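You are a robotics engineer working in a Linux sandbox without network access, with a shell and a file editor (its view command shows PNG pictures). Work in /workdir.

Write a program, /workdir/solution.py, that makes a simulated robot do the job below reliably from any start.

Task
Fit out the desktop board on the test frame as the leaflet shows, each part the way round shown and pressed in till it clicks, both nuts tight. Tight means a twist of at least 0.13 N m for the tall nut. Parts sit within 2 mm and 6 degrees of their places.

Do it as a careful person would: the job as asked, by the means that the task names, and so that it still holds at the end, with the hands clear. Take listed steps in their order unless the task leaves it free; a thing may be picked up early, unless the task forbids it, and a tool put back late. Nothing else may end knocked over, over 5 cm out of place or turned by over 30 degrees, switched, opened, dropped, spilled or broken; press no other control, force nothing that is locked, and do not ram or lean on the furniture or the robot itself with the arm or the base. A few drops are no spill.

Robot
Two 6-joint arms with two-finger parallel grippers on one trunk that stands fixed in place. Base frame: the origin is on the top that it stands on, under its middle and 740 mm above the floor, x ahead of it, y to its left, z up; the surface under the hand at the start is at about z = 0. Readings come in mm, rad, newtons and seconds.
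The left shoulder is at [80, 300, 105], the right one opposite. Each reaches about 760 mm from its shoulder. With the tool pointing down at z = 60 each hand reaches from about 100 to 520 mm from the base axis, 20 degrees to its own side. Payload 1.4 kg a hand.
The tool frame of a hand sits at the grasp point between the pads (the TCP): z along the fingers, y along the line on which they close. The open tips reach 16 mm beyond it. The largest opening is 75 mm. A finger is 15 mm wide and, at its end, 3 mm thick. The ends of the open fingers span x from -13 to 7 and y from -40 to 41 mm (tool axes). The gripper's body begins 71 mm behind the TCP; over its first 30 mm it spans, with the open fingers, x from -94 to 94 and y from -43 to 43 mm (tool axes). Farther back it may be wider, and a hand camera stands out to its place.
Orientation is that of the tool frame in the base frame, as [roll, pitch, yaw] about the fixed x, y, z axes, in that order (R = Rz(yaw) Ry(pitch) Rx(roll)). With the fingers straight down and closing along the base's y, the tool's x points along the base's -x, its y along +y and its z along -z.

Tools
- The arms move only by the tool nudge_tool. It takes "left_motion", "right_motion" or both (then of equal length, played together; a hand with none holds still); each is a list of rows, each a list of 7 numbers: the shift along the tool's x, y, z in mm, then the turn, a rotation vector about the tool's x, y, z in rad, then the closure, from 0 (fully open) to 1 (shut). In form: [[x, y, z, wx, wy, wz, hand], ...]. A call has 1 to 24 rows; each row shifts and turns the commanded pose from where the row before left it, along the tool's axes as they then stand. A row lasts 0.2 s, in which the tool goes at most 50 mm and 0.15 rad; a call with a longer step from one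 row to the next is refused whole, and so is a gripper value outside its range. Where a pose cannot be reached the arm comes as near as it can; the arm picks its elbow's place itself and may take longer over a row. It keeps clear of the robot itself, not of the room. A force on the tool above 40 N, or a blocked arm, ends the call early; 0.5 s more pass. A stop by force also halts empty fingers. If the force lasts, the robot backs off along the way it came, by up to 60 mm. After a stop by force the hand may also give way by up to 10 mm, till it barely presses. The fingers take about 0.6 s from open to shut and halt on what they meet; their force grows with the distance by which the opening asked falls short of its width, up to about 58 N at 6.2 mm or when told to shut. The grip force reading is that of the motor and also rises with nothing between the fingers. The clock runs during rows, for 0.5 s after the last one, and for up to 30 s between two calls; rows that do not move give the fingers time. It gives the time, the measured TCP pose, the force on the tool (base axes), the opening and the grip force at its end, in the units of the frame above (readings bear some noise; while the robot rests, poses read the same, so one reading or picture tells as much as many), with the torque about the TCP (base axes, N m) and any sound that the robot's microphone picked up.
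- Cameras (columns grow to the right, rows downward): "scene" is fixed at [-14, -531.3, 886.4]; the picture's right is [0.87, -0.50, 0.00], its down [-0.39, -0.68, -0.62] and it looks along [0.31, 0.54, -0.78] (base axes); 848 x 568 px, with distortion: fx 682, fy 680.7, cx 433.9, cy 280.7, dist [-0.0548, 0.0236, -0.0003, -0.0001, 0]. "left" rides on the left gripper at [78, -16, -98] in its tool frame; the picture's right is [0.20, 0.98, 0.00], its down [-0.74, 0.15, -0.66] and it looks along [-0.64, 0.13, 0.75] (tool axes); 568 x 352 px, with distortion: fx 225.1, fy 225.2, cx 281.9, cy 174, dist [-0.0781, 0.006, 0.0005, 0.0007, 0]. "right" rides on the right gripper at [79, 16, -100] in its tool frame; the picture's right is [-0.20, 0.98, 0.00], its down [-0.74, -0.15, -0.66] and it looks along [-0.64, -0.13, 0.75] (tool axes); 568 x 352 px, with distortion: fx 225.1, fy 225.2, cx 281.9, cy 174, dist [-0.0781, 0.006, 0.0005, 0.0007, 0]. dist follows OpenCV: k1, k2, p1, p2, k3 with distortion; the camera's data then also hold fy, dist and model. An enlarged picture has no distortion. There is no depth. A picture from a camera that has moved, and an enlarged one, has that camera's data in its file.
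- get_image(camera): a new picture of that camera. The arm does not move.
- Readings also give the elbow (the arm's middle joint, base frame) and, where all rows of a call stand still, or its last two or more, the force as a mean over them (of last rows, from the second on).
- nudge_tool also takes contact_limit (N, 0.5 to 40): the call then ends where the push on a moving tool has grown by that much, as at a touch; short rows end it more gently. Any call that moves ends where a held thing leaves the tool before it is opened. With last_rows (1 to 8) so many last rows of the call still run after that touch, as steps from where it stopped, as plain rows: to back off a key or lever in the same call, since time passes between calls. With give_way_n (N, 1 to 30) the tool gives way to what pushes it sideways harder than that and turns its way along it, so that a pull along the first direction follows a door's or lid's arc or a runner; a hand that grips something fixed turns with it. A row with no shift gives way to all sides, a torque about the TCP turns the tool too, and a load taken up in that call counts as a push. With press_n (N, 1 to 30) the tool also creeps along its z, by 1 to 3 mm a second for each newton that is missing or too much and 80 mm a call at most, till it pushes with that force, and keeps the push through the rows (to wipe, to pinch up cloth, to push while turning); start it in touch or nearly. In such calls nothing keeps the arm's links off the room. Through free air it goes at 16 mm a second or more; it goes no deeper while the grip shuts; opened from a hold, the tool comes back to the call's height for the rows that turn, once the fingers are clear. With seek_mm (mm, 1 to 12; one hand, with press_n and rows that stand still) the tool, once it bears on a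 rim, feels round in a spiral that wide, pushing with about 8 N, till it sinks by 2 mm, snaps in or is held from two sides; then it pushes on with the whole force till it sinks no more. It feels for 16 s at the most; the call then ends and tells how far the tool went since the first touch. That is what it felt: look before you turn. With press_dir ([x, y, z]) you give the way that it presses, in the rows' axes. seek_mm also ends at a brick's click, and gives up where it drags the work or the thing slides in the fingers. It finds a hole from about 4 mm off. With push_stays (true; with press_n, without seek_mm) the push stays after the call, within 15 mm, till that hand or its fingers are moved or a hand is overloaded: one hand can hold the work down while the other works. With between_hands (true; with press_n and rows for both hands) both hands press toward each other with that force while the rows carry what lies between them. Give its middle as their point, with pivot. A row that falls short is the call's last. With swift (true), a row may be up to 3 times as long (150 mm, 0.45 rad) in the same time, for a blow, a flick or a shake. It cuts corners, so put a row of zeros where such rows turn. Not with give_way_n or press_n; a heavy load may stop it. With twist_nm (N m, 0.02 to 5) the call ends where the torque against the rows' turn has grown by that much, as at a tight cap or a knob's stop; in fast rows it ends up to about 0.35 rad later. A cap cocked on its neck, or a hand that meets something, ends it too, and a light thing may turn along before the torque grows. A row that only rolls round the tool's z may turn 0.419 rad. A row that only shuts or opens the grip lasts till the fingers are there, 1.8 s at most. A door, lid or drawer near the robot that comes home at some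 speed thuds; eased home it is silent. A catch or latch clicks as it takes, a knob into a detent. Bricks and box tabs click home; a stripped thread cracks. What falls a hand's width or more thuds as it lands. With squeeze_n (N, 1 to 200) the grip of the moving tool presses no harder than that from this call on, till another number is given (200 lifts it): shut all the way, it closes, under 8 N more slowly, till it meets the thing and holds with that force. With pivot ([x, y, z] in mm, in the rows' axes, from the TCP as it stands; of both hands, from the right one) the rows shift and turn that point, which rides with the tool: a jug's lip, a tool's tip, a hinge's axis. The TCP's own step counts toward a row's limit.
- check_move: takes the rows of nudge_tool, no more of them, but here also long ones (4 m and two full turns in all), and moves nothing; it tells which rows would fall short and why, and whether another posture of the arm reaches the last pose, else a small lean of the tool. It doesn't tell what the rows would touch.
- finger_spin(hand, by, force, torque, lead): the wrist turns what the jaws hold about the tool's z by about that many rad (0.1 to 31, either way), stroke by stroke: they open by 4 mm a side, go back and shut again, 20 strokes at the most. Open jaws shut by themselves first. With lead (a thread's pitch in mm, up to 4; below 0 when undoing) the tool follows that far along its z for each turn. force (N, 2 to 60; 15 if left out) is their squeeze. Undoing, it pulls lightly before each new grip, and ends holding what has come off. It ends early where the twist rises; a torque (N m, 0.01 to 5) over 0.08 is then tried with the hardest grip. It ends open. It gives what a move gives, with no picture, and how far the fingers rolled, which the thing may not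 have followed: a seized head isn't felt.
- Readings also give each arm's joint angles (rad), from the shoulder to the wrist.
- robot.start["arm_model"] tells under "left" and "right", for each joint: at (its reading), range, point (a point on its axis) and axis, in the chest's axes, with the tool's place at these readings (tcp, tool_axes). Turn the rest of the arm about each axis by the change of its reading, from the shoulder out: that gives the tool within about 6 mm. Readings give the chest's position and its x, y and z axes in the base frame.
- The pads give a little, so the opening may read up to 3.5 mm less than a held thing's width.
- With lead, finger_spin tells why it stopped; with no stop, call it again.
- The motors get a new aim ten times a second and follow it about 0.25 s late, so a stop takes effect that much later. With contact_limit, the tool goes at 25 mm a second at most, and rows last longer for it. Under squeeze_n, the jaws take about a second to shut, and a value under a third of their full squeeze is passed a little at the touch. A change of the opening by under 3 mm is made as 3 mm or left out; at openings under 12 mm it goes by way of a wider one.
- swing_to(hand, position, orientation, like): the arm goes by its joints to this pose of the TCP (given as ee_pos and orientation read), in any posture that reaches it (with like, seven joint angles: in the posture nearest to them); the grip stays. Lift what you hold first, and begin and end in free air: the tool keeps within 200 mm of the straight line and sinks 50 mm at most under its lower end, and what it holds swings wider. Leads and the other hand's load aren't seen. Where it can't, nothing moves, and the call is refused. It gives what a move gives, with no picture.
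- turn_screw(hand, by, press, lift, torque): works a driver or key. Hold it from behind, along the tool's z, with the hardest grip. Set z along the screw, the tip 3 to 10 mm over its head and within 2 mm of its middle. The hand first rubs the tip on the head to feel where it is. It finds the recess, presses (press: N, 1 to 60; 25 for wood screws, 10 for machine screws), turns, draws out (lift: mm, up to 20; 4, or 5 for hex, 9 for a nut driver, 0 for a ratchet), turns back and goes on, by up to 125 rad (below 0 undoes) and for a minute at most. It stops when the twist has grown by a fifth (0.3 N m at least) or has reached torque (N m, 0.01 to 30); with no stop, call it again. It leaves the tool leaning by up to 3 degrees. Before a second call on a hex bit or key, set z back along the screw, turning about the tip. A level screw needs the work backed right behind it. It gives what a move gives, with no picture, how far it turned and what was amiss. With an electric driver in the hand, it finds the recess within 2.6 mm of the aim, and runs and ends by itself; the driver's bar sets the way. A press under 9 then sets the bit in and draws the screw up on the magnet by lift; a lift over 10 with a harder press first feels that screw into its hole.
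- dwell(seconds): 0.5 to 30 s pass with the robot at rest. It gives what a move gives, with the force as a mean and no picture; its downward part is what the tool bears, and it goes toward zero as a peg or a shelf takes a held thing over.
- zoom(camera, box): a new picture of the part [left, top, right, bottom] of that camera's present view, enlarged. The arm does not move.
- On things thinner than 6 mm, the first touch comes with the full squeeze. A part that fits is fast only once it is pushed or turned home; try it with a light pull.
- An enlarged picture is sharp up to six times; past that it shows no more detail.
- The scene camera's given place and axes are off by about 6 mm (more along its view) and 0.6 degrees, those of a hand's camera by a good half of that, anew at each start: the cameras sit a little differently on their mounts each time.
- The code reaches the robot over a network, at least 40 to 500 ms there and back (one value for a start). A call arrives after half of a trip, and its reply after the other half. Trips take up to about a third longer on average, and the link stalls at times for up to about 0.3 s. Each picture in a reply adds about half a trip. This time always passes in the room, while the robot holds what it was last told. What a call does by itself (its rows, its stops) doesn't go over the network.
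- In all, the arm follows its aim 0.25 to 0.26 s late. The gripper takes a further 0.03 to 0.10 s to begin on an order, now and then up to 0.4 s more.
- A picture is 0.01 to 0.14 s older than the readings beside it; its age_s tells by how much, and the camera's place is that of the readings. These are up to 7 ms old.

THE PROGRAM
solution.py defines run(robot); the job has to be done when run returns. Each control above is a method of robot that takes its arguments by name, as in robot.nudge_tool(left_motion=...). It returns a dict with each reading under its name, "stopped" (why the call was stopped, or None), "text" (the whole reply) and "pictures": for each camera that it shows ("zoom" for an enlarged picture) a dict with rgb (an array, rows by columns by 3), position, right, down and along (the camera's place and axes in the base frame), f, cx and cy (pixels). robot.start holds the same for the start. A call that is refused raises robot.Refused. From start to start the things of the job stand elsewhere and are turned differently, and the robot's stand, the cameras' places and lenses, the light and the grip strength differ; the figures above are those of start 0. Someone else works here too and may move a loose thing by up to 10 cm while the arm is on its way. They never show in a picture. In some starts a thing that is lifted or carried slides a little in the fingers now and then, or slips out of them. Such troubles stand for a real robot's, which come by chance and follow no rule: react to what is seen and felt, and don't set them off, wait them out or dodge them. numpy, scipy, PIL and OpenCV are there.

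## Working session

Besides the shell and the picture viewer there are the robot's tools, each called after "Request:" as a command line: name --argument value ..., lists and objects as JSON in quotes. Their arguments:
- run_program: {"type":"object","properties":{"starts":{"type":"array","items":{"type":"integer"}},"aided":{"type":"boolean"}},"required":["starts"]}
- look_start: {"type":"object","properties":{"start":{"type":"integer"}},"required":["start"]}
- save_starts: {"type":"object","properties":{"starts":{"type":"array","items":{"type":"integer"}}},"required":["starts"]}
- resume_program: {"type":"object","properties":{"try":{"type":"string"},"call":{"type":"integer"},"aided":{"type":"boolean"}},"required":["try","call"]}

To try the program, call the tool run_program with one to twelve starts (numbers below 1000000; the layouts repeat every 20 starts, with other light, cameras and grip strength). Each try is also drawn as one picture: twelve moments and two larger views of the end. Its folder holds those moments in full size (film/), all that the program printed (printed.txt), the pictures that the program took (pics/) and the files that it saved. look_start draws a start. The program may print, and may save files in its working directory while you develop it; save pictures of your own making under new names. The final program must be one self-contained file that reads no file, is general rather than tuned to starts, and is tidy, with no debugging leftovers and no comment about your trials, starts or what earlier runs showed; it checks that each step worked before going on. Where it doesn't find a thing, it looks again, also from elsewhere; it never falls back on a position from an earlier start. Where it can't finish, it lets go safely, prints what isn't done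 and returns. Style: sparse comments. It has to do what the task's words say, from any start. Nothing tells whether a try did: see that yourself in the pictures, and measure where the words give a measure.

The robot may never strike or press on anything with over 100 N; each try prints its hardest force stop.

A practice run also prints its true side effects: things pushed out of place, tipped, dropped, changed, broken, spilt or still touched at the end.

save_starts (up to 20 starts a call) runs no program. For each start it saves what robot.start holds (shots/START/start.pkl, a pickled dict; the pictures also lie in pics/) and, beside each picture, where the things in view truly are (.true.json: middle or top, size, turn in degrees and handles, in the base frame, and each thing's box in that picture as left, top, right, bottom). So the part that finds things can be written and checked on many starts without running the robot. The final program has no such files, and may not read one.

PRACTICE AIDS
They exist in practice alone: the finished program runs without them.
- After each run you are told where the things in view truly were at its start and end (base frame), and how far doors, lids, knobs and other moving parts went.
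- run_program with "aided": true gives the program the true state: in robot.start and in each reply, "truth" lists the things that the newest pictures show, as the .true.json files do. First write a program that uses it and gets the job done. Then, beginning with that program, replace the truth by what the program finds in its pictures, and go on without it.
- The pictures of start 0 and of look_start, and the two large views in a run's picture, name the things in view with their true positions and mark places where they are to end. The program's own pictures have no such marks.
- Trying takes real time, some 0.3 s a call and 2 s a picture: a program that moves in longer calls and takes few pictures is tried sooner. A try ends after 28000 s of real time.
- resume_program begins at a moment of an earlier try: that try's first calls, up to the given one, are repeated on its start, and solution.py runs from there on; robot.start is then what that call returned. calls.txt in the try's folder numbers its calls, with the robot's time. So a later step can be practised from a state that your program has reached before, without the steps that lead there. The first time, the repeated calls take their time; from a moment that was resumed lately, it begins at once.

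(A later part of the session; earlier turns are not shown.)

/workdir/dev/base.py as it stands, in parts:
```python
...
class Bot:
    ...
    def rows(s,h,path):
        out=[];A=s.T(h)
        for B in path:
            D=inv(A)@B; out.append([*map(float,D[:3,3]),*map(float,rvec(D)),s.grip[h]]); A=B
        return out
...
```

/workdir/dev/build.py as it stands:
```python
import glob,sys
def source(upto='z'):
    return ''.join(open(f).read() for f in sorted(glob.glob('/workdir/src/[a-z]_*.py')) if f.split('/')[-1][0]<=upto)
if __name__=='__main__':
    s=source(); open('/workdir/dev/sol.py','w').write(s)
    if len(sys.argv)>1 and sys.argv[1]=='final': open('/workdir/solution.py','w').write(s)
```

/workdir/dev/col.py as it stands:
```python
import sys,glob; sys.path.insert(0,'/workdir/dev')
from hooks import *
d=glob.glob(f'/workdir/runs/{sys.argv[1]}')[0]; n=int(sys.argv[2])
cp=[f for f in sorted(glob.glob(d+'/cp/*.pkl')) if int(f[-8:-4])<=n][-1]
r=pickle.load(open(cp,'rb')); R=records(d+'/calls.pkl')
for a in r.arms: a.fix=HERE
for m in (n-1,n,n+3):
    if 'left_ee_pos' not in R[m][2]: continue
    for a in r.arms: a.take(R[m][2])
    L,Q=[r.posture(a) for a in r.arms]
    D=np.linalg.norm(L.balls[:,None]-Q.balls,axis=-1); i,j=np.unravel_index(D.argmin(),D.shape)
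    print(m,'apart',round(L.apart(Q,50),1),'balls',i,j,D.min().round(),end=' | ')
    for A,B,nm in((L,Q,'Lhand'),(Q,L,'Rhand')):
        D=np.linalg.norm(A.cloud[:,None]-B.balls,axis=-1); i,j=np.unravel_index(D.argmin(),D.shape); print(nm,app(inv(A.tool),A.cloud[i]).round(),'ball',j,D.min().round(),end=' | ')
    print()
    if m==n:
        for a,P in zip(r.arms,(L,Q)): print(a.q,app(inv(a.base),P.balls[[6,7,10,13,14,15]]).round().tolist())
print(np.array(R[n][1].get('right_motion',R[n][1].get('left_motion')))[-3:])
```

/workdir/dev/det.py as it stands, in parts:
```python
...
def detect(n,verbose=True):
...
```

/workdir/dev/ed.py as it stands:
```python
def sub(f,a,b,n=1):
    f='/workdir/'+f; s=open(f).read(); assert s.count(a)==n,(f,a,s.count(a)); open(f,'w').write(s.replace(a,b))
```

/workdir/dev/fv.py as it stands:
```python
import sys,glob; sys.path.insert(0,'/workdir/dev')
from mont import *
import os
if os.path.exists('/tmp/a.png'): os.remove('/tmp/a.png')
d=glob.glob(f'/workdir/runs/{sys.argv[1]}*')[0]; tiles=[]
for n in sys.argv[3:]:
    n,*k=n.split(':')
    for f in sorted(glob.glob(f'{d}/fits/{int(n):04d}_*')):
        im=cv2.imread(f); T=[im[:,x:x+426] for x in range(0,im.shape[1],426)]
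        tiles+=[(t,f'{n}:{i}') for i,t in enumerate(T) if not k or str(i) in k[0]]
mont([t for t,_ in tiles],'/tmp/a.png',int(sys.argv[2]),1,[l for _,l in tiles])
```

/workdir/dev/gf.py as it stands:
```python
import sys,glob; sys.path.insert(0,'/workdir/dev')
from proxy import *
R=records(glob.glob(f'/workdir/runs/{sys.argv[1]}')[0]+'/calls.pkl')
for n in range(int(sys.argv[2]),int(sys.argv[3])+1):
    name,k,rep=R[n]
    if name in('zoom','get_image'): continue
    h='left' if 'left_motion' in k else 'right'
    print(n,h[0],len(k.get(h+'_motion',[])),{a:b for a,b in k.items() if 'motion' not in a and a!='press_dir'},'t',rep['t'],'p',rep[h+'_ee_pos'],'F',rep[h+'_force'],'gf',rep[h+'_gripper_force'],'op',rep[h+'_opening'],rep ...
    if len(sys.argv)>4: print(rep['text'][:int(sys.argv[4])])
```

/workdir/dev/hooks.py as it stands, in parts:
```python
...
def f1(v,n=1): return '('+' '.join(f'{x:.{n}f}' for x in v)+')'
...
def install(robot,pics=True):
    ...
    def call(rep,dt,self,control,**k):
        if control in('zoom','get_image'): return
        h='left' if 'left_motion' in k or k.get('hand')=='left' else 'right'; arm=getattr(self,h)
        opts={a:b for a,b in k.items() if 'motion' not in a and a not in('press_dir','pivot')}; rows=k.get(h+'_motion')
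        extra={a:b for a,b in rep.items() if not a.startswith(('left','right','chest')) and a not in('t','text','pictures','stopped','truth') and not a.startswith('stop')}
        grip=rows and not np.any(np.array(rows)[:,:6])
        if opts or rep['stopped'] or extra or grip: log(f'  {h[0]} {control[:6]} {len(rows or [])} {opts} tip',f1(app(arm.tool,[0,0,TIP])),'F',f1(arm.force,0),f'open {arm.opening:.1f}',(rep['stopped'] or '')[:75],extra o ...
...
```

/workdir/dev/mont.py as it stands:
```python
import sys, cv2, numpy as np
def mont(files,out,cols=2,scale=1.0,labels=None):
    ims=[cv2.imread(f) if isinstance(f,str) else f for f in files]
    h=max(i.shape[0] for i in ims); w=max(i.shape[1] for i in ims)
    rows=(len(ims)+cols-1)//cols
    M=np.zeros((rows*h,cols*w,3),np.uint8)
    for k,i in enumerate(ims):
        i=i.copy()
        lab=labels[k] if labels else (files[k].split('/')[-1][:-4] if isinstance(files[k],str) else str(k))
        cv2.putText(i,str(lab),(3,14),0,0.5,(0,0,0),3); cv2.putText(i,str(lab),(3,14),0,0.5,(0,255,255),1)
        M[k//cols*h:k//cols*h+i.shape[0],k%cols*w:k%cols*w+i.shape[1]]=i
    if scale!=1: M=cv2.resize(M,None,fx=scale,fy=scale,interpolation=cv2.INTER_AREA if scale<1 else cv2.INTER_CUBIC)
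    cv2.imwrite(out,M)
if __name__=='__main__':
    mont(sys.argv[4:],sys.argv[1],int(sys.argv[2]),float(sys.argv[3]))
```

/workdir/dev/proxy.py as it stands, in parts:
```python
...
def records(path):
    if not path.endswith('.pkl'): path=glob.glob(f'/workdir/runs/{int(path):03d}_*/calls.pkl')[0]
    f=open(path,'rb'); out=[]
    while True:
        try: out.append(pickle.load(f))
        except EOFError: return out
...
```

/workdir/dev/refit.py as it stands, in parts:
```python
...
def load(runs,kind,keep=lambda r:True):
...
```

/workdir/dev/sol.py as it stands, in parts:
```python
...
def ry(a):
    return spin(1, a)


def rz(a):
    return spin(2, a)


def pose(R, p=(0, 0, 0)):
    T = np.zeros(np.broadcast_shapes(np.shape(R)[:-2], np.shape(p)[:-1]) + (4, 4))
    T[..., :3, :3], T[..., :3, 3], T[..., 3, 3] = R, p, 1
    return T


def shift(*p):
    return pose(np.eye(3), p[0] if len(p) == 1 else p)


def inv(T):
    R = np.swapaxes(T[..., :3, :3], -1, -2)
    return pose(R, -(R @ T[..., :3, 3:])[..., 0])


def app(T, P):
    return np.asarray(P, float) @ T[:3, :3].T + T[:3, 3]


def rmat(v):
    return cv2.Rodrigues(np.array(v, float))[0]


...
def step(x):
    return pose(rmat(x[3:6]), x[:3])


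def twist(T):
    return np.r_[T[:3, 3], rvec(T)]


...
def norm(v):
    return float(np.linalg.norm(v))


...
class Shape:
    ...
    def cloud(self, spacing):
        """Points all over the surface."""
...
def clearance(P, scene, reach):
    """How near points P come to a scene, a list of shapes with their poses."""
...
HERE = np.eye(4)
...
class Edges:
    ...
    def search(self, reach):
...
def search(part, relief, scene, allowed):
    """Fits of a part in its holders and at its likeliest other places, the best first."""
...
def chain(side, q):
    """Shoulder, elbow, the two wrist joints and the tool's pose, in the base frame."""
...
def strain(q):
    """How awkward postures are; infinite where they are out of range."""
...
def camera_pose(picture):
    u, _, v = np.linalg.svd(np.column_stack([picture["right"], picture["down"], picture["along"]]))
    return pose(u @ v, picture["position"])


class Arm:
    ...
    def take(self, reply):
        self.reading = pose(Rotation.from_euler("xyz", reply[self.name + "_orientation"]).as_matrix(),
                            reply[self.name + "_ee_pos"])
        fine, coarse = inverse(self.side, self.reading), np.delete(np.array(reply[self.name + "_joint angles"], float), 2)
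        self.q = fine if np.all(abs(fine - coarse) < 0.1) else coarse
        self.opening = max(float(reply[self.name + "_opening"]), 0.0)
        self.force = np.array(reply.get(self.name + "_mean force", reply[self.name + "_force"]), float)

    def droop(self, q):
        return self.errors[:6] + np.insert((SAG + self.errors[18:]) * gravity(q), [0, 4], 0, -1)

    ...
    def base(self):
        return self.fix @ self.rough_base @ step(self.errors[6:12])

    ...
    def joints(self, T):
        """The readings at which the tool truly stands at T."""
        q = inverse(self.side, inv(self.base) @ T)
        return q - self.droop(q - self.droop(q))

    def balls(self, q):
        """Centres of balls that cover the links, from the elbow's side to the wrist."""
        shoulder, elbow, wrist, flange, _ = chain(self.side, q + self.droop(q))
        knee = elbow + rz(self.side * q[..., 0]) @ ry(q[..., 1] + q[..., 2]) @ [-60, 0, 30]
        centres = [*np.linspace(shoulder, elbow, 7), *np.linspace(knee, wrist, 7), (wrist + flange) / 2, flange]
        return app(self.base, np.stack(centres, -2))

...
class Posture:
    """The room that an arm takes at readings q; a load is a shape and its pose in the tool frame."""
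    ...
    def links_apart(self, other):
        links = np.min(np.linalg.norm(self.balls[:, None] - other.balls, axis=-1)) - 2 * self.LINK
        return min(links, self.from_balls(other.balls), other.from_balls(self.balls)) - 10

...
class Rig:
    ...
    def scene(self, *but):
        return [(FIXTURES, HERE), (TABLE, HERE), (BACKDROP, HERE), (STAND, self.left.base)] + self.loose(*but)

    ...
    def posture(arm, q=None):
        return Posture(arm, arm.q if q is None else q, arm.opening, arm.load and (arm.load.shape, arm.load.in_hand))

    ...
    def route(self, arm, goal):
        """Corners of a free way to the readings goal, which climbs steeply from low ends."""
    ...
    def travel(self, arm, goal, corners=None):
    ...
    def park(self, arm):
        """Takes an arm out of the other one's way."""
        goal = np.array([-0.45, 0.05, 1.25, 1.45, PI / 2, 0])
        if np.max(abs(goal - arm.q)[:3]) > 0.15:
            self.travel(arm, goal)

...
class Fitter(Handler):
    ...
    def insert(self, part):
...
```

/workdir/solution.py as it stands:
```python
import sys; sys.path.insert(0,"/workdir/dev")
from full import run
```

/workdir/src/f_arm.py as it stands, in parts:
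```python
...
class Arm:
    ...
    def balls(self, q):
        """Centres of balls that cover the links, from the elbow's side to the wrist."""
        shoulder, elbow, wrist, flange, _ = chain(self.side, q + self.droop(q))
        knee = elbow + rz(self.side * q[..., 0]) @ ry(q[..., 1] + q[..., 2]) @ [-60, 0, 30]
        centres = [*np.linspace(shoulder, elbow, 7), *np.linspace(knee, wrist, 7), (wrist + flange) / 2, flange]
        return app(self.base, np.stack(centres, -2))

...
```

```bash
cd /workdir; cat > dev/armpic.py <<'EOF'
import sys,glob; sys.path.insert(0,'/workdir/dev')
from hooks import *
st=pickle.load(open('/workdir/shots/0/start.pkl','rb')); pic=st['pictures']['scene']; C=camera_pose(pic)
def overlay(im,q,side,S):
    a=Arm('right' if side==1 else 'left',st); a.rough_base=HERE; a.errors[18:]=-SAG
    P=Posture(a,q,75); K=np.array([[pic['f'],0,pic['cx']],[0,pic['f'],pic['cy']],[0,0,1]])
    pr=lambda X:cv2.projectPoints(app(inv(C),X),np.zeros(3),np.zeros(3),K,np.array(pic['dist'],float))[0][:,0]*S
    for b,u in zip(P.balls,pr(P.balls)): cv2.circle(im,tuple(np.int32(u)),int(42*S*pic['f']/app(inv(C),b)[2]),(255,0,255),1)
    for u in pr(P.cloud[::2]): cv2.circle(im,tuple(np.int32(u)),1,(0,255,255),-1)
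    return pr(P.balls[-1:])[0]
tiles=[]; R=records('/workdir/runs/022_start0/calls.pkl')
for f in sorted(glob.glob('/workdir/runs/022_start0/film/*.png')):
    t=int(f.split('_')[-1][:-5]); rec=[r[2] for r in R if 'left_ee_pos' in r[2]]
    k=max([i for i,r in enumerate(rec) if r['t']<=t+.6]); r=rec[k]
    im=cv2.imread(f); im=cv2.resize(im,(848*2,568*2),interpolation=cv2.INTER_CUBIC)
    u=overlay(im,np.delete(r['right_joint angles'],2),1,2); x,y=np.int32(np.clip(u-[210,190],0,[1696-420,1136-420]))
    tiles.append(im[y:y+420,x:x+420])
mont([tiles[i] for i in (0,1,2,3,5,8)],'/tmp/a.png',3,1,['']*12)
EOF
python3 dev/armpic.py
```

```text
(no output)
```

View /tmp/a.png

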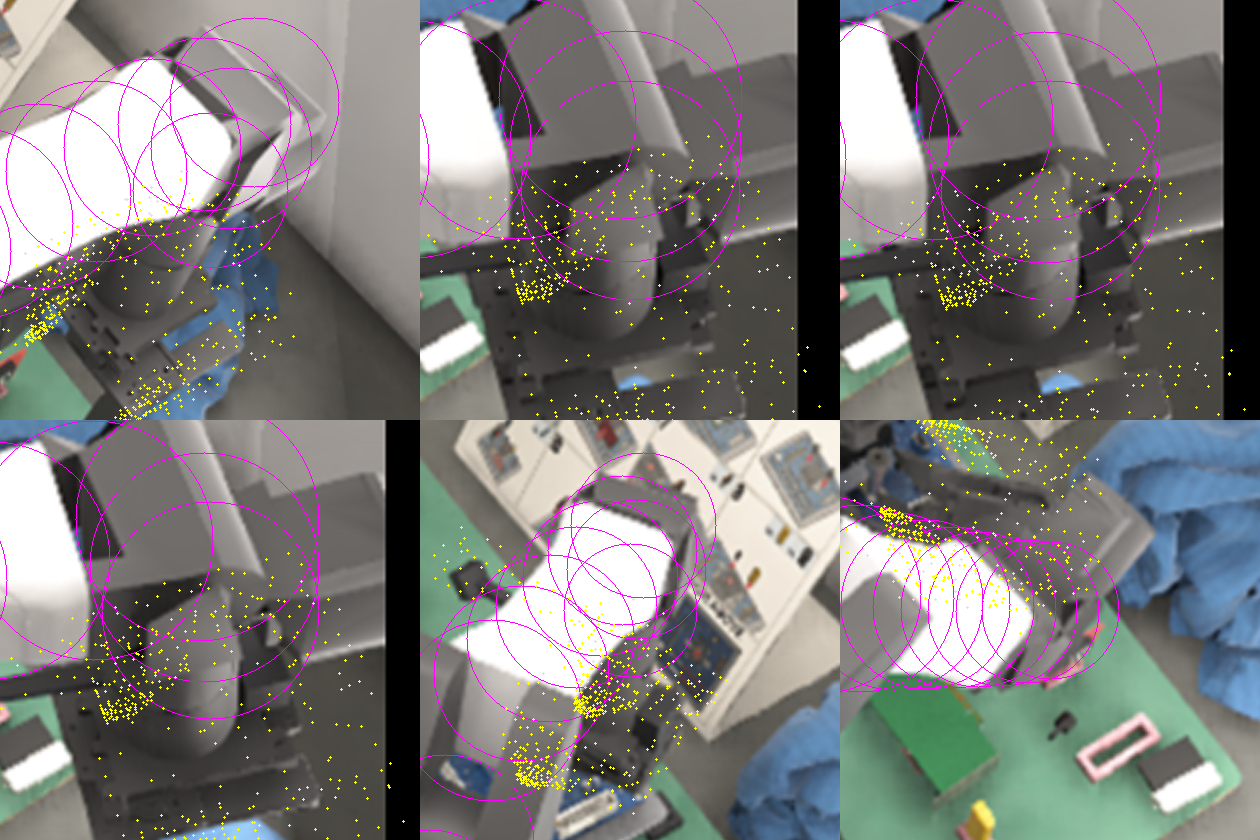

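```bash
cd /workdir; python3 - <<'EOF'
import sys,glob; sys.path.insert(0,'/workdir/dev')
from hooks import *
print(cv2.imread('runs/022_start0/film/01_'+sorted(glob.glob('runs/022_start0/film/01_*'))[0].split('01_')[-1]).shape)
# hand-camera pictures (whole view) in which the other arm's flange is near the middle
best=[]
for s in (0,4):
    d=f'/workdir/runs/022_start{s}'; R=records(d+'/calls.pkl'); last=None
    for n,(name,k,rep) in enumerate(R):
        if 'left_ee_pos' in rep: last=rep
        if name in('zoom','get_image') and n>0 and 'pictures' in rep:
            p=list(rep['pictures'].values())[0]; h=k['camera']; o='left' if h=='right' else 'right'
            q=np.delete(last[o+'_joint angles'],2); fl=chain(1 if o=='right' else -1,q)[3]
            P=app(inv(camera_pose(p)),fl); uv=P[:2]/P[2]*p['f']
            if P[2]>0 and abs(uv[0])<270 and abs(uv[1])<170: best.append((s,n,h,P.round(),round(p['f'])))
print(len(best),best[:12])
EOF
```

```text
(400, 640, 3)
19 [(0, 3, 'left', array([-383., -170.,  355.]), 225), (0, 8, 'left', array([-379., -171.,  359.]), 225), (0, 801, 'right', array([ 41., -29., 393.]), 457), (0, 804, 'right', array([ 38., -28., 362.]), 457), (0, 815, 'right', array([ 22., -92., 335.]), 342), (0, 818, 'right', array([ 14., -72., 323.]), 308), (0, 825, 'right', array([ 18., -75., 350.]), 287), (0, 930, 'right', array([ 39., -38., 387.]), 435), (0, 933, 'right', array([ 32., -26., 362.]), 435), (0, 944, 'right', array([ 21., -90., 338.]), 348), (0, 947, 'right', array([ 16., -76., 320.]), 306), (0, 954, 'right', array([ 17., -75., 348.]), 286)]
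```

```bash
cd /workdir; cat >> dev/col.py <<'EOF'
for a in r.arms: a.take(R[n][2])
for a in r.arms:
    q=a.q+a.droop(a.q); W=a.base@pose(rz(a.side*q[0])@ry(q[1]+q[2]+q[3]),chain(a.side,q)[3]); P=app(inv(W),r.posture(a.other).cloud); print(a.name,'other hand in flange frame',P[np.argsort(np.linalg.norm(P,axis=1))[:4]].round().tolist())
EOF
python3 dev/col.py 022_start4 777 | tail -2
python3 - <<'EOF'
import sys,glob; sys.path.insert(0,'/workdir/dev')
from hooks import *
tiles=[]
for s in (0,5):
  st=pickle.load(open(f'/workdir/shots/{s}/start.pkl','rb')); pic=st['pictures']['scene']; C=camera_pose(pic); S=4
  K=np.array([[pic['f'],0,pic['cx']],[0,pic['f'],pic['cy']],[0,0,1]])
  pr=lambda X:cv2.projectPoints(app(inv(C),X),np.zeros(3),np.zeros(3),K,np.array(pic['dist'],float))[0][:,0]*S
  im=cv2.resize(np.ascontiguousarray((255*(pic['rgb'][...,::-1]/255)**.6).astype(np.uint8)),None,fx=S,fy=S,interpolation=cv2.INTER_CUBIC)
  for nm in ('left','right')[s>0:]:
    a=Arm(nm,st); a.rough_base=HERE; P=Posture(a,a.q,75); q=a.q
    W=pose(rz(a.side*q[0])@ry(q[1]+q[2]+q[3]),chain(a.side,q)[3]); B=np.vstack([P.balls[-3:],app(W,[[-60,0,0]])])
    for k,(b,u) in enumerate(zip(B,pr(B))): cv2.circle(im,tuple(np.int32(u)),int(42*S*pic['f']/app(inv(C),b)[2]),(255,0,255) if k<3 else (0,255,0),1)
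    x,y=np.int32(np.clip(pr(B[2:3])[0]-[250,290],0,[848*S-560,568*S-560])); tiles.append(im[y:y+560,x:x+560].copy())
mont(tiles[:2],'/tmp/a.png',2,1,['']*12)
EOF
```

```text
left other hand in flange frame [[-92.0, -14.0, -7.0], [-92.0, -18.0, -19.0], [-95.0, -19.0, 1.0], [-95.0, -23.0, -11.0]]
right other hand in flange frame [[73.0, 182.0, 36.0], [64.0, 189.0, 39.0], [84.0, 183.0, 32.0], [95.0, 185.0, 28.0]]
```

View /tmp/a.png

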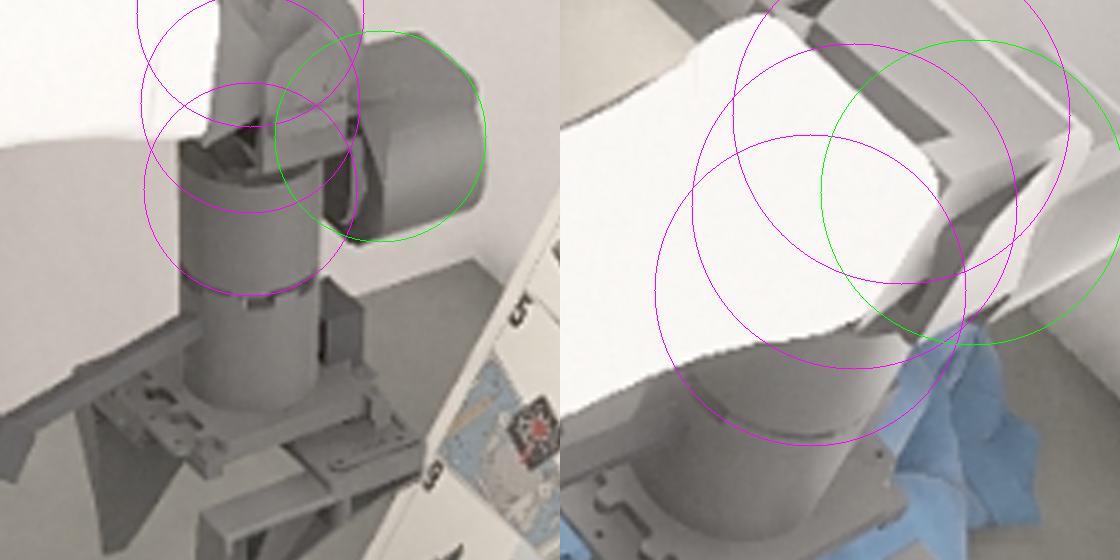

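```bash
cd /workdir; cat > dev/trk2.py <<'EOF'
import sys,glob; sys.path.insert(0,'/workdir/dev')
from hooks import *
R=records(glob.glob(f'/workdir/runs/{sys.argv[1]}')[0]+'/calls.pkl'); h=sys.argv[2]
def rd(rep): return pose(Rotation.from_euler('xyz',rep[h+'_orientation']).as_matrix(),rep[h+'_ee_pos'])
last=None
for n,(name,k,rep) in enumerate(R[:int(sys.argv[4])+1]):
    if h+'_ee_pos' not in rep: continue
    if n>=int(sys.argv[3]) and h+'_motion' in k:
        T=rd(last)
        for row in k[h+'_motion']: T=T@step(np.array(row[:6]))
        print(n,len(k[h+'_motion']),k.get('press_n',''),'want',f1(T[:3,3]-rd(last)[:3,3]),'got',f1(rd(rep)[:3,3]-rd(last)[:3,3]),'F',f1(rep[h+'_force'],0),'q',f1(np.delete(rep[h+'_joint angles'],2),2),*[l[:110] for l in rep['text'].split('\n') if not l.startswith(('left_','right_','chest','t:','hardest','stops so')) and 'allow a turn' not in l])
    last=rep
EOF
python3 dev/trk2.py 022_start4 left 960 1060;  python3 dev/trk2.py 022_start0 right 450 476
```

```text
960 7  want (-1.4 -3.1 -18.9) got (-1.4 -3.7 -19.1) F (0 0 1) q (0.87 0.50 1.41 0.91 1.93 0.79)
966 8  want (-0.5 0.6 -3.0) got (-0.9 0.9 -2.0) F (1 -0 2) q (0.87 0.51 1.41 0.92 1.94 0.83)
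971 9  want (0.2 -0.1 -0.7) got (-0.1 -0.3 3.2) F (1 -0 1) q (0.88 0.52 1.39 0.95 1.95 0.84)
976 8  want (0.2 0.1 -3.8) got (1.2 1.3 -5.3) F (2 -4 1) q (0.87 0.52 1.41 0.92 1.95 0.84)
981 10 6 want (0.0 0.0 0.0) got (0.0 0.1 0.0) F (2 -4 0) q (0.87 0.52 1.41 0.92 1.95 0.84) left hand out of reach, approached as far as the arm can: row 1 (row 1: the arm would meet the robot's body; s
986 3  want (0.0 0.1 4.8) got (0.6 -0.9 3.9) F (0 1 -3) q (0.87 0.52 1.40 0.93 1.95 0.84)
991 9  want (-0.1 0.8 -1.8) got (-1.0 0.7 2.0) F (-0 0 2) q (0.87 0.52 1.38 0.95 1.95 0.84)
996 8  want (0.4 -0.2 -4.6) got (0.9 -0.7 1.8) F (-3 5 -2) q (0.87 0.53 1.36 0.97 1.95 0.84)
1001 8  want (-0.2 0.4 -6.4) got (-0.1 2.4 -7.0) F (1 -2 2) q (0.87 0.52 1.41 0.93 1.95 0.84)
1006 9  want (0.3 -0.7 0.7) got (0.5 -1.4 1.8) F (1 -1 1) q (0.87 0.52 1.40 0.93 1.95 0.84)
1011 10 6 want (0.0 0.0 0.0) got (-0.1 0.4 -3.6) F (1 -2 1) q (0.87 0.52 1.42 0.91 1.95 0.84) left hand out of reach, approached as far as the arm can: row 2 (row 2: the arm would meet the robot's body; s
1016 3  want (0.0 0.1 5.2) got (0.5 -0.5 3.4) F (2 -3 -1) q (0.87 0.51 1.41 0.92 1.95 0.84)
1021 9  want (-0.9 -0.1 -0.6) got (-1.2 0.2 2.7) F (-1 -1 1) q (0.87 0.52 1.38 0.95 1.95 0.83)
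1026 8  want (-0.2 -0.6 -3.7) got (-0.5 -1.7 1.7) F (-0 1 2) q (0.88 0.52 1.37 0.96 1.95 0.83)
1031 8  want (-0.4 -0.1 -5.6) got (-0.2 1.4 -4.5) F (2 -3 2) q (0.87 0.52 1.40 0.94 1.95 0.84)
1036 10 6 want (0.0 0.0 0.0) got (-0.1 0.0 -0.1) F (1 -2 -1) q (0.87 0.52 1.40 0.94 1.95 0.84) left hand out of reach, approached as far as the arm can: row 1 (row 1: the arm would meet the robot's body; s
1041 3  want (0.0 0.1 4.0) got (1.0 -1.5 3.8) F (-0 1 -2) q (0.87 0.52 1.38 0.95 1.95 0.84)
1046 8  want (-0.8 0.7 -4.4) got (-1.9 2.1 -4.2) F (2 -2 0) q (0.87 0.51 1.41 0.93 1.95 0.84)
1051 9  want (0.7 -0.9 -0.2) got (1.4 -0.6 1.5) F (0 0 1) q (0.87 0.52 1.40 0.93 1.95 0.84)
1056 10 6 want (0.0 0.0 0.0) got (0.1 -0.1 -0.6) F (-0 -0 2) q (0.87 0.52 1.40 0.93 1.95 0.84) left hand out of reach, approached as far as the arm can: row 1 (row 1: the arm would meet the robot's body; s
451 5  want (-0.6 0.6 -12.2) got (-0.4 -0.5 -12.1) F (4 5 2) q (0.73 0.65 1.04 1.44 1.57 1.77)
455 8  want (0.7 1.3 -2.2) got (1.1 0.8 -1.7) F (-3 -2 -2) q (0.73 0.64 1.06 1.41 1.57 1.77)
458 9  want (-0.1 0.6 -0.4) got (-0.4 -0.1 2.7) F (3 4 2) q (0.73 0.64 1.06 1.42 1.57 1.77)
461 8  want (-0.1 0.7 -2.9) got (0.0 0.0 0.0) F (2 3 1) q (0.73 0.64 1.06 1.42 1.57 1.77) right hand out of reach, approached as far as the arm can: row 1 (row 1: the arm would meet the other arm; sho
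464 8  want (-0.1 0.7 -3.0) got (0.0 -0.1 0.0) F (2 2 1) q (0.73 0.64 1.06 1.42 1.57 1.77) right hand out of reach, approached as far as the arm can: row 1 (row 1: the arm would meet the other arm; sho
467 8  want (-0.1 0.8 -3.0) got (-0.1 0.0 0.0) F (2 2 0) q (0.73 0.64 1.06 1.42 1.57 1.77) right hand out of reach, approached as far as the arm can: row 1 (row 1: the arm would meet the other arm; sho
470 8  want (-0.1 0.8 -3.0) got (0.0 0.0 0.0) F (2 2 1) q (0.73 0.64 1.06 1.42 1.57 1.77) right hand out of reach, approached as far as the arm can: row 1 (row 1: the arm would meet the other arm; sho
473 8  want (-0.1 0.9 -2.9) got (0.0 0.0 0.0) F (2 2 -0) q (0.73 0.64 1.06 1.42 1.57 1.77) right hand out of reach, approached as far as the arm can: row 1 (row 1: the arm would meet the other arm; sho
476 8  want (-0.1 0.9 -2.9) got (0.0 0.0 0.0) F (1 1 0) q (0.73 0.64 1.06 1.42 1.57 1.77) right hand out of reach, approached as far as the arm can: row 1 (row 1: the arm would meet the other arm; sho
```

```bash
cd /workdir; cat > dev/oor.py <<'EOF'
import sys,glob,re; sys.path.insert(0,'/workdir/dev')
from hooks import *
for d in sorted(glob.glob(f'/workdir/runs/{sys.argv[1]}')):
    R=records(d+'/calls.pkl'); last=None; prev=None
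    for n,(name,k,rep) in enumerate(R):
        for l in rep.get('text','').split('\n'):
            if 'out of reach' in l or 'leant' in l:
                msg=re.sub(r'.*as the arm can: ','',l); key=re.sub(r'[\d.]+','',msg)[:60]
                if key!=(prev or [0])[0] or n>prev[1]+25:
                    print(d[-11:],n,l[:1],len(k.get('left_motion',k.get('right_motion',[]))),msg[:int(sys.argv[2]) if len(sys.argv)>2 else 200])
                prev=key,n
EOF
python3 dev/oor.py '02[2]_*' 330;  python3 dev/oor.py '01[137]_*' 150 | head -20
```

```text
/022_start0 452 l 15 row 14 (row 14: the arm would meet the other arm; short by 32.0 mm and 0.105 rad)
/022_start0 664 r 13 row 12 (row 12: the arm would meet the other arm; short by 15.0 mm and 0.087 rad)
/022_start0 959 l 24 row 24 (row 24: the arm would meet the other arm; short by 29.0 mm and 0.07 rad)
/022_start1 226 l 10 row 7 (row 7: the arm would meet the other arm; short by 23.0 mm and 0.035 rad)
/022_start1 241 r 10 row 2 (row 2: the arm would meet the robot's body; short by 0.0 mm and 0.0 rad)
/022_start1 1340 r 13 row 2 (row 2: the arm would meet the robot's body; short by 0.0 mm and 0.0 rad)
/022_start4 777 t 12 the left forearm leant on something, up to 40 N
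/022_start4 780 l 11 row 3 (row 3: the arm would meet the other arm; short by 4.0 mm and 0.017 rad)
/022_start4 780 t 11 the left forearm leant on something, up to 9 N
/022_start4 783 l 11 row 1 (row 1: the arm would meet the other arm; short by 5.0 mm and 0.017 rad)
/022_start4 783 t 11 the left forearm leant on something, up to 7 N
/022_start4 786 l 11 row 1 (row 1: the arm would meet the other arm; short by 5.0 mm and 0.017 rad)
/022_start4 786 t 11 the left forearm leant on something, up to 7 N
/022_start4 789 l 11 row 1 (row 1: the arm would meet the other arm; short by 4.0 mm and 0.017 rad)
/022_start4 789 t 11 the left forearm leant on something, up to 7 N
/022_start4 792 l 11 row 1 (row 1: the arm would meet the other arm; short by 5.0 mm and 0.017 rad)
/022_start4 792 t 11 the left forearm leant on something, up to 7 N
/022_start4 795 l 11 row 1 (row 1: the arm would meet the other arm; short by 5.0 mm and 0.017 rad)
/022_start4 795 t 11 the left forearm leant on something, up to 7 N
/022_start4 798 l 11 row 1 (row 1: the arm would meet the other arm; short by 5.0 mm and 0.017 rad)
/022_start4 798 t 11 the left forearm leant on something, up to 7 N
/022_start4 801 l 11 row 1 (row 1: the arm would meet the other arm; short by 5.0 mm and 0.017 rad)
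/022_start4 801 t 11 the left forearm leant on something, up to 7 N
/022_start4 981 l 10 row 1 (row 1: the arm would meet the robot's body; short by 0.0 mm and 0.0 rad)
/022_start4 1011 l 10 row 2 (row 2: the arm would meet the robot's body; short by 0.0 mm and 0.0 rad)
/022_start4 1083 l 10 row 1 (row 1: the arm would meet the robot's body; short by 0.0 mm and 0.0 rad)
/022_start4 1128 l 10 row 1 (row 1: the arm would meet the robot's body; short by 0.0 mm and 0.0 rad)
/022_start4 1180 l 10 row 1 (row 1: the arm would meet the robot's body; short by 0.0 mm and 0.0 rad)
/022_start4 1282 l 10 row 3 (row 3: the arm would meet the robot's body; short by 0.0 mm and 0.0 rad)
/022_start4 1292 l 9 row 1 (row 1: the arm would meet the other arm; short by 5.0 mm and 0.017 rad)
/022_start4 1332 l 10 row 4 (row 4: the arm would meet the robot's body; short by 0.0 mm and 0.0 rad)
/022_start4 1404 l 9 row 2 (row 2: the arm would meet the other arm; short by 5.0 mm and 0.035 rad)
/022_start4 1424 l 10 row 3 (row 3: the arm would meet the robot's body; short by 0.0 mm and 0.0 rad)
```

```bash
cd /workdir; python3 - <<'EOF'
import sys; sys.path.insert(0,'dev')
from ed import sub
sub('src/f_arm.py','''        centres = [*np.linspace(shoulder, elbow, 7), *np.linspace(knee, wrist, 7), (wrist + flange) / 2, flange]
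''','''        motor = rz(self.side * q[..., 0]) @ ry(q[..., 1] + q[..., 2] + q[..., 3]) @ [-62, 0, 0]
        centres = [*np.linspace(shoulder, elbow, 7), *np.linspace(knee, wrist, 7), (wrist + flange + motor) / 2,
                   flange, flange + motor]
''')
EOF
python3 dev/build.py; cat > dev/oor2.py <<'EOF'
import sys,glob,re; sys.path.insert(0,'/workdir/dev')
from hooks import *
for d in sorted(glob.glob(f'/workdir/runs/{sys.argv[1]}')):
    R=records(d+'/calls.pkl'); r=pickle.load(open(sorted(glob.glob(d+'/cp/*.pkl'))[0],'rb')); prev=None; ok=[]
    for a in r.arms: a.fix=HERE
    for n,(name,k,rep) in enumerate(R):
        if n<60 or 'left_ee_pos' not in rep: continue
        for a in r.arms: a.take(rep)
        L,Q=[Posture(a,a.q,a.opening) for a in r.arms]
        D=np.linalg.norm(L.balls[:,None]-Q.balls,axis=-1); i,j=np.unravel_index(D.argmin(),D.shape); s=f'bb {i},{j} {D.min()-84:.0f}'; v=[D.min()-84]
        for A,B,nm in((L,Q,'Lh'),(Q,L,'Rh')):
            D=np.linalg.norm(A.cloud[:,None]-B.balls,axis=-1); i,j=np.unravel_index(D.argmin(),D.shape); s+=f' | {nm}{f1(app(inv(A.tool),A.cloud[i]),0)} b{j} {D.min()-42:.0f}'; v.append(D.min()-42)
        hh=clearance(L.cloud,Q.shapes,80); s+=f' | hh {hh:.0f}'
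        bad='out of reach' in rep['text']
        if bad and (prev is None or n>prev+25): print(d[-7:],n,'body' if "robot's body" in rep['text'] else 'arm ',s)
        if bad: prev=n
        elif prev is None or n>prev+25: ok.append((min(v),n,s,hh))
    ok.sort(); seen=[]
    for v,n,s,hh in ok:
        if all(abs(n-m)>30 for m in seen) and len(seen)<3: seen.append(n); print('   ok',n,s)
    print('   min hh',sorted({round(o[3]) for o in ok})[:8])
EOF
python3 dev/oor2.py '022_*'
```

```text
_start0 452 arm  bb 16,8 37 | Lh(-95 -47 -59) b11 34 | Rh(75 -6 -122) b15 183 | hh 37
_start0 664 arm  bb 16,15 92 | Lh(-97 22 -112) b15 156 | Rh(-87 41 -50) b16 4 | hh 43
_start0 959 arm  bb 16,10 -2 | Lh(-13 47 -86) b15 38 | Rh(-44 31 -145) b15 90 | hh 20
   ok 173 bb 16,16 63 | Lh(-95 52 -60) b16 -1 | Rh(-95 47 -86) b16 128 | hh 30
   ok 1115 bb 16,15 94 | Lh(-97 11 -112) b15 150 | Rh(-87 35 -49) b16 7 | hh 27
   ok 1150 bb 16,16 99 | Lh(-97 -0 -112) b15 148 | Rh(-95 47 -59) b16 19 | hh 30
   min hh [5, 6, 7, 8, 9, 10, 11, 12]
_start1 226 arm  bb 16,8 39 | Lh(14 47 -59) b10 31 | Rh(-44 31 -145) b15 190 | hh 45
_start1 1340 body bb 16,16 70 | Lh(-78 -35 -49) b16 -2 | Rh(-97 -22 -112) b15 136 | hh 9
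   ok 1330 bb 16,16 68 | Lh(-78 -35 -50) b16 -2 | Rh(-97 -22 -112) b15 133 | hh 6
   ok 1298 bb 16,16 -0 | Lh(-95 -47 -86) b16 10 | Rh(-97 -22 -112) b16 72 | hh 6
   ok 1371 bb 16,16 77 | Lh(-68 -35 -50) b16 2 | Rh(-97 -22 -112) b15 141 | hh 13
   min hh [2, 3, 4, 5, 6, 7, 8, 9]
   ok 149 bb 16,16 88 | Lh(-87 28 -49) b16 10 | Rh(14 47 -86) b15 148 | hh 45
   ok 67 bb 2,16 11 | Lh(105 -32 -91) b16 149 | Rh(-95 -47 -86) b0 60 | hh 80
   ok 191 bb 16,15 103 | Lh(-97 22 -112) b15 134 | Rh(-95 47 -59) b16 32 | hh 19
   min hh [7, 8, 9, 10, 11, 12, 13, 16]
_start4 780 arm  bb 16,15 85 | Lh(-95 47 -86) b0 138 | Rh(-87 54 -49) b16 -8 | hh 46
_start4 981 body bb 16,15 77 | Lh(-95 -47 -86) b15 137 | Rh(-95 47 -59) b16 6 | hh 37
_start4 1011 body bb 16,15 77 | Lh(-95 -47 -86) b15 139 | Rh(-95 47 -59) b16 6 | hh 38
_start4 1083 body bb 16,15 78 | Lh(-95 -47 -86) b15 139 | Rh(-95 47 -59) b16 6 | hh 39
_start4 1128 body bb 16,15 77 | Lh(-95 -47 -86) b15 138 | Rh(-95 47 -59) b16 6 | hh 39
_start4 1180 body bb 16,15 77 | Lh(-95 -47 -86) b15 140 | Rh(-95 47 -59) b16 6 | hh 37
_start4 1282 body bb 16,15 83 | Lh(-95 -47 -86) b15 145 | Rh(-95 47 -59) b16 7 | hh 40
_start4 1332 body bb 16,15 82 | Lh(-95 -47 -86) b15 144 | Rh(-95 47 -59) b16 7 | hh 39
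_start4 1404 arm  bb 16,15 74 | Lh(-95 -47 -86) b15 135 | Rh(-95 38 -60) b16 7 | hh 37
   ok 777 bb 16,15 86 | Lh(-95 47 -86) b0 139 | Rh(-87 55 -50) b16 -7 | hh 45
   ok 93 bb 16,16 70 | Lh(-87 61 -50) b16 -3 | Rh(-55 26 -145) b16 142 | hh 19
   ok 976 bb 16,15 76 | Lh(-95 -47 -86) b15 137 | Rh(-95 47 -59) b16 5 | hh 37
   min hh [0, 1, 2, 3, 4, 5, 6, 7]
```

```bash
cd /workdir
cat > dev/exp7.py <<'EOF'
import sys,os,re; sys.path.insert(0,'/workdir/dev')
from hooks import *
def run(robot):
    r=Rig(robot); rng=np.random.default_rng(int(abs(robot.start['left_ee_pos'][2]*1000))); out=[]
    for a in r.arms: a.rough_base=shift(-355,0,TABLE_Z)
    def sample(arm,tilt):
        while True:
            T=pose(rmat(rng.normal(0,tilt,3)*[1,1,0])@rz(rng.uniform(0,2*PI))@ry(PI),rng.uniform([-190,-130,90],[50,130,170])); q=arm.joints(T)
            if np.isfinite(strain(q)): return q
    for rnd in range(12):
        fixed=r.arms[rnd%2]; mover=fixed.other
        try:
            r.park(mover)
            while True:
                q=sample(fixed,.3 if rnd<6 else .9); P=r.posture(fixed,q)
                if P.cloud[:,2].min()>70 and P.room(r.scene(),30)>=30 and (c:=r.route(fixed,q)): break
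            r.travel(fixed,q,c)
        except Trouble as t: print(t); continue
        P=r.posture(fixed); n=0
        def room(q): Q=r.posture(mover,q); return min(Q.links_apart(P)+10,clearance(Q.cloud,P.shapes,100)+40)
        for _ in range(300):
            g=sample(mover,.7); path=np.linspace(mover.q,g,60); v=np.array([room(q) for q in path])
            if v.min()>0 or v[0]<90: continue
            i,j=np.argmax(v<85),np.argmax(v<0); Q=np.vstack([np.linspace(path[0],path[i],8)[1:],np.linspace(path[i],path[j],18)[1:]])
            T=[mover.reading,*chain(mover.side,Q)[-1]]
            try: rep=robot.check_move(**{mover.name+'_motion':[[*map(float,twist(inv(A)@B)),0] for A,B in zip(T,T[1:])]})
            except robot.Refused as e: print('ref',e); continue
            out.append((mover.side,Q,fixed.q,rep['text'])); n+=1
            if n==22: break
        pickle.dump(out,open('guard.pkl','wb'))
    print(len(out)); print(out[0][3][:600])
EOF
sed -i 's/from .* import run/from exp7 import run/' solution.py; python3 -c "import solution"
```

```text
(no output)
```

Request:
run_program --starts '[0]'

```text
start 0: the program ran to its end; ended at 219 s after 288 calls; force stops 0; side effects: none; picture: runs/023_start0/film.png
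truly, at the start (base frame, mm): desktop processor middle [260.0, 175.0, 18.0], turned -90.0 degrees; finned cooler middle [437.0, 224.0, 25.0], turned -105.0 degrees; tall nut middle [234.0, 278.0, 15.0], turned 146.0 degrees; tall nut middle [206.0, 213.0, 14.0], turned 144.0 degrees; cooler fan middle [417.0, 329.0, 16.0], turned 103.0 degrees; red memory stick middle [370.0, 250.0, 24.0], turned -90.0 degrees; red memory stick middle [320.0, 250.0, 24.0], turned -90.0 degrees; graphics card middle [298.0, -214.0, 18.0], turned -90.0 degrees; red test card middle [413.0, -250.0, 36.0], turned -90.0 degrees; power module middle [439.0, -353.0, 14.0], turned -85.0 degrees; beeper middle [387.0, -282.0, 14.0], turned -78.0 degrees; yellow boot stick middle [285.0, -315.0, 32.0], turned -90.0 degrees; rumpled work t-shirt middle [592.0, -207.0, 44.0], its own corners (two of the hem, then the upper outer ends) [[498.0, -215.0, 3.0], [602.0, -189.0, 2.0], [511.0, -336.0, 12.0], [523.0, -148.0, 1.0]], the middle of its top edge [702.0, -239.0, 5.0], 12% lying open; desktop leaflet middle [625.0, 147.0, 133.0], turned -89.0 degrees; folded work t-shirt middle [394.0, -589.0, 29.0], turned -89.0 degrees; folded work t-shirt middle [411.0, -584.0, 9.0], turned -91.0 degrees
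truly, at the end (base frame, mm): desktop processor middle [260.0, 175.0, 18.0], turned -90.0 degrees; finned cooler middle [437.0, 224.0, 25.0], turned -105.0 degrees; tall nut middle [234.0, 278.0, 15.0], turned 146.0 degrees; tall nut middle [206.0, 213.0, 14.0], turned 144.0 degrees; cooler fan middle [417.0, 329.0, 16.0], turned 103.0 degrees; red memory stick middle [370.0, 250.0, 24.0], turned -90.0 degrees; red memory stick middle [320.0, 250.0, 24.0], turned -90.0 degrees; graphics card middle [298.0, -214.0, 18.0], turned -90.0 degrees; red test card middle [413.0, -250.0, 36.0], turned -90.0 degrees; power module middle [439.0, -353.0, 14.0], turned -85.0 degrees; beeper middle [387.0, -282.0, 14.0], turned -78.0 degrees; yellow boot stick middle [285.0, -315.0, 32.0], turned -90.0 degrees; test frame middle [355.0, 0.0, 29.0], turned -90.0 degrees; green work board middle [345.0, 0.0, 11.0], turned -90.0 degrees; rumpled work t-shirt middle [592.0, -207.0, 44.0], its own corners (two of the hem, then the upper outer ends) [[498.0, -215.0, 3.0], [602.0, -189.0, 2.0], [511.0, -336.0, 12.0], [523.0, -148.0, 1.0]], the middle of its top edge [702.0, -239.0, 5.0], 12% lying open; desktop leaflet middle [625.0, 147.0, 133.0], turned -89.0 degrees
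264
every row is in reach
```

```bash
cd /workdir; cat > dev/guard.py <<'EOF'
import sys,re; sys.path.insert(0,'/workdir/dev')
from hooks import *
import collections
out=pickle.load(open('/workdir/runs/023_start0/guard.pkl','rb')); st=pickle.load(open('/workdir/shots/0/start.pkl','rb'))
L,R=Arm('left',st),Arm('right',st)
for a in L,R: a.rough_base=HERE; a.errors[18:]=-SAG
kinds=collections.Counter(); rows=[]
for side,Q,qf,text in out:
    m=re.search(r'row (\d+): ([a-z\' ]+)',text); kinds[m[2] if m else text[:30]]+=1
    if not m or 'other arm' not in m[2]: continue
    k=int(m[1])-1; mover,fixed=(R,L) if side==1 else (L,R)
    A,B=Posture(mover,Q[k],75),Posture(fixed,qf,75); c=[]
    D=np.linalg.norm(A.balls[:,None]-B.balls,axis=-1); i,j=np.unravel_index(D.argmin(),D.shape); c.append((D.min()-84,f'b{i}-b{j}'))
    for X,Y in((A,B),(B,A)):
        D=np.linalg.norm(X.cloud[:,None]-Y.balls,axis=-1); i,j=np.unravel_index(D.argmin(),D.shape); c.append((D.min()-42,f'h{f1(app(inv(X.tool),X.cloud[i]),0)}-b{j}'))
    rows.append((min(c)[0],min(c)[1],clearance(A.cloud,B.shapes,100),k))
print(kinds); print([t[3][:300] for t in out if 'other arm' in t[3]][0])
rows.sort(reverse=True)
for r in rows[:22]: print(f'{r[0]:.0f} {r[1]} hh{r[2]:.0f} k{r[3]}')
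print(np.percentile([r[0] for r in rows],[10,25,50,75,90,95]))
EOF
python3 dev/guard.py
```

```text
Counter({'every row is in reach': 174, 'the arm would meet the other arm': 90})
right hand would fall short: row 23, 24 (row 23: the arm would meet the other arm; short by 6.0 mm and 0.017 rad; no clear posture reaches the last pose from here; it does with the tool turned by [0.367, 0.314, 0.192] rad about the base axes)
5 b13-b16 hh-13 k22
5 b13-b16 hh58 k22
4 b13-b16 hh29 k22
1 h(-85 63 -67)-b16 hh-11 k21
1 b12-b16 hh8 k22
1 b16-b13 hh-13 k22
1 b12-b16 hh19 k23
0 h(7 38 8)-b16 hh25 k22
0 b16-b13 hh21 k23
0 b14-b16 hh2 k23
0 b12-b16 hh39 k23
-0 h(7 61 -50)-b16 hh-2 k22
-1 b12-b16 hh-13 k23
-1 b12-b16 hh16 k23
-1 h(-75 62 -59)-b16 hh25 k21
-1 h(-44 62 -67)-b15 hh-13 k23
-1 h(-95 -63 -67)-b15 hh4 k22
-1 b16-b16 hh12 k22
-1 h(-54 62 -60)-b16 hh-11 k22
-2 h(-97 11 -86)-b16 hh-4 k22
-2 h(-95 63 -67)-b16 hh-4 k22
-2 h(-87 40 -49)-b16 hh49 k23
[-10.29  -7.85  -4.89  -2.62   0.22   0.95]
```

```bash
cd /workdir; python3 dev/gf.py 022_start10 431 432 2000 | grep -v -E "^(left|right|chest|t:)" | cut -c1-330; grep -h "inspect" runs/022_*/log.txt | sed 's/.*inspect //; s/ at .*//' | awk '{k=$1; a[k]=a[k]" "$(NF-1)$NF} END{for(k in a) print k,a[k]}' | sed 's/e0\.//g; s/c0\./\//g'; python3 dev/fv.py 022_start10 3 361 366:0 390 525:0
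```

```text
431 r 11 {} t 770.9 p [335.1, -432.6, 252.1] F [-3.8, 2.3, -5.7] gf 0.1 op 22.8 
432 l 10 {} t 773.4 p [320.8, -18.0, 169.9] F [-0.5, 0.5, -0.8] gf 38.6 op 0.0 thud
heard: thud
stopped in row 7 (left hand): the held thing left the tool; the commanded pose is now the measured one
beeper  88/71 66/59 62/62 84/49 78/63 76/63
cooler  85/62 83/58 84/64 85/59
processor  79/60 77/68 79/67 81/70
fan  86/69 89/77 91/76
nut  92/61 54/71 54/56 79/65 88/58 67/57 36/70 39/40 36/53 89/64 92/69 39/44 48/72 47/65 48/69 93/67 43/68 52/65 45/54 45/61 93/69 94/74 89/77 92/75 91/76 92/75 91/76 90/61 92/62
power  88/69 89/58
memory  68/62 78/66 49/19 83/61 67/71 70/75 79/78 79/68 76/82 83/69 72/78
boot  74/85 78/81
```

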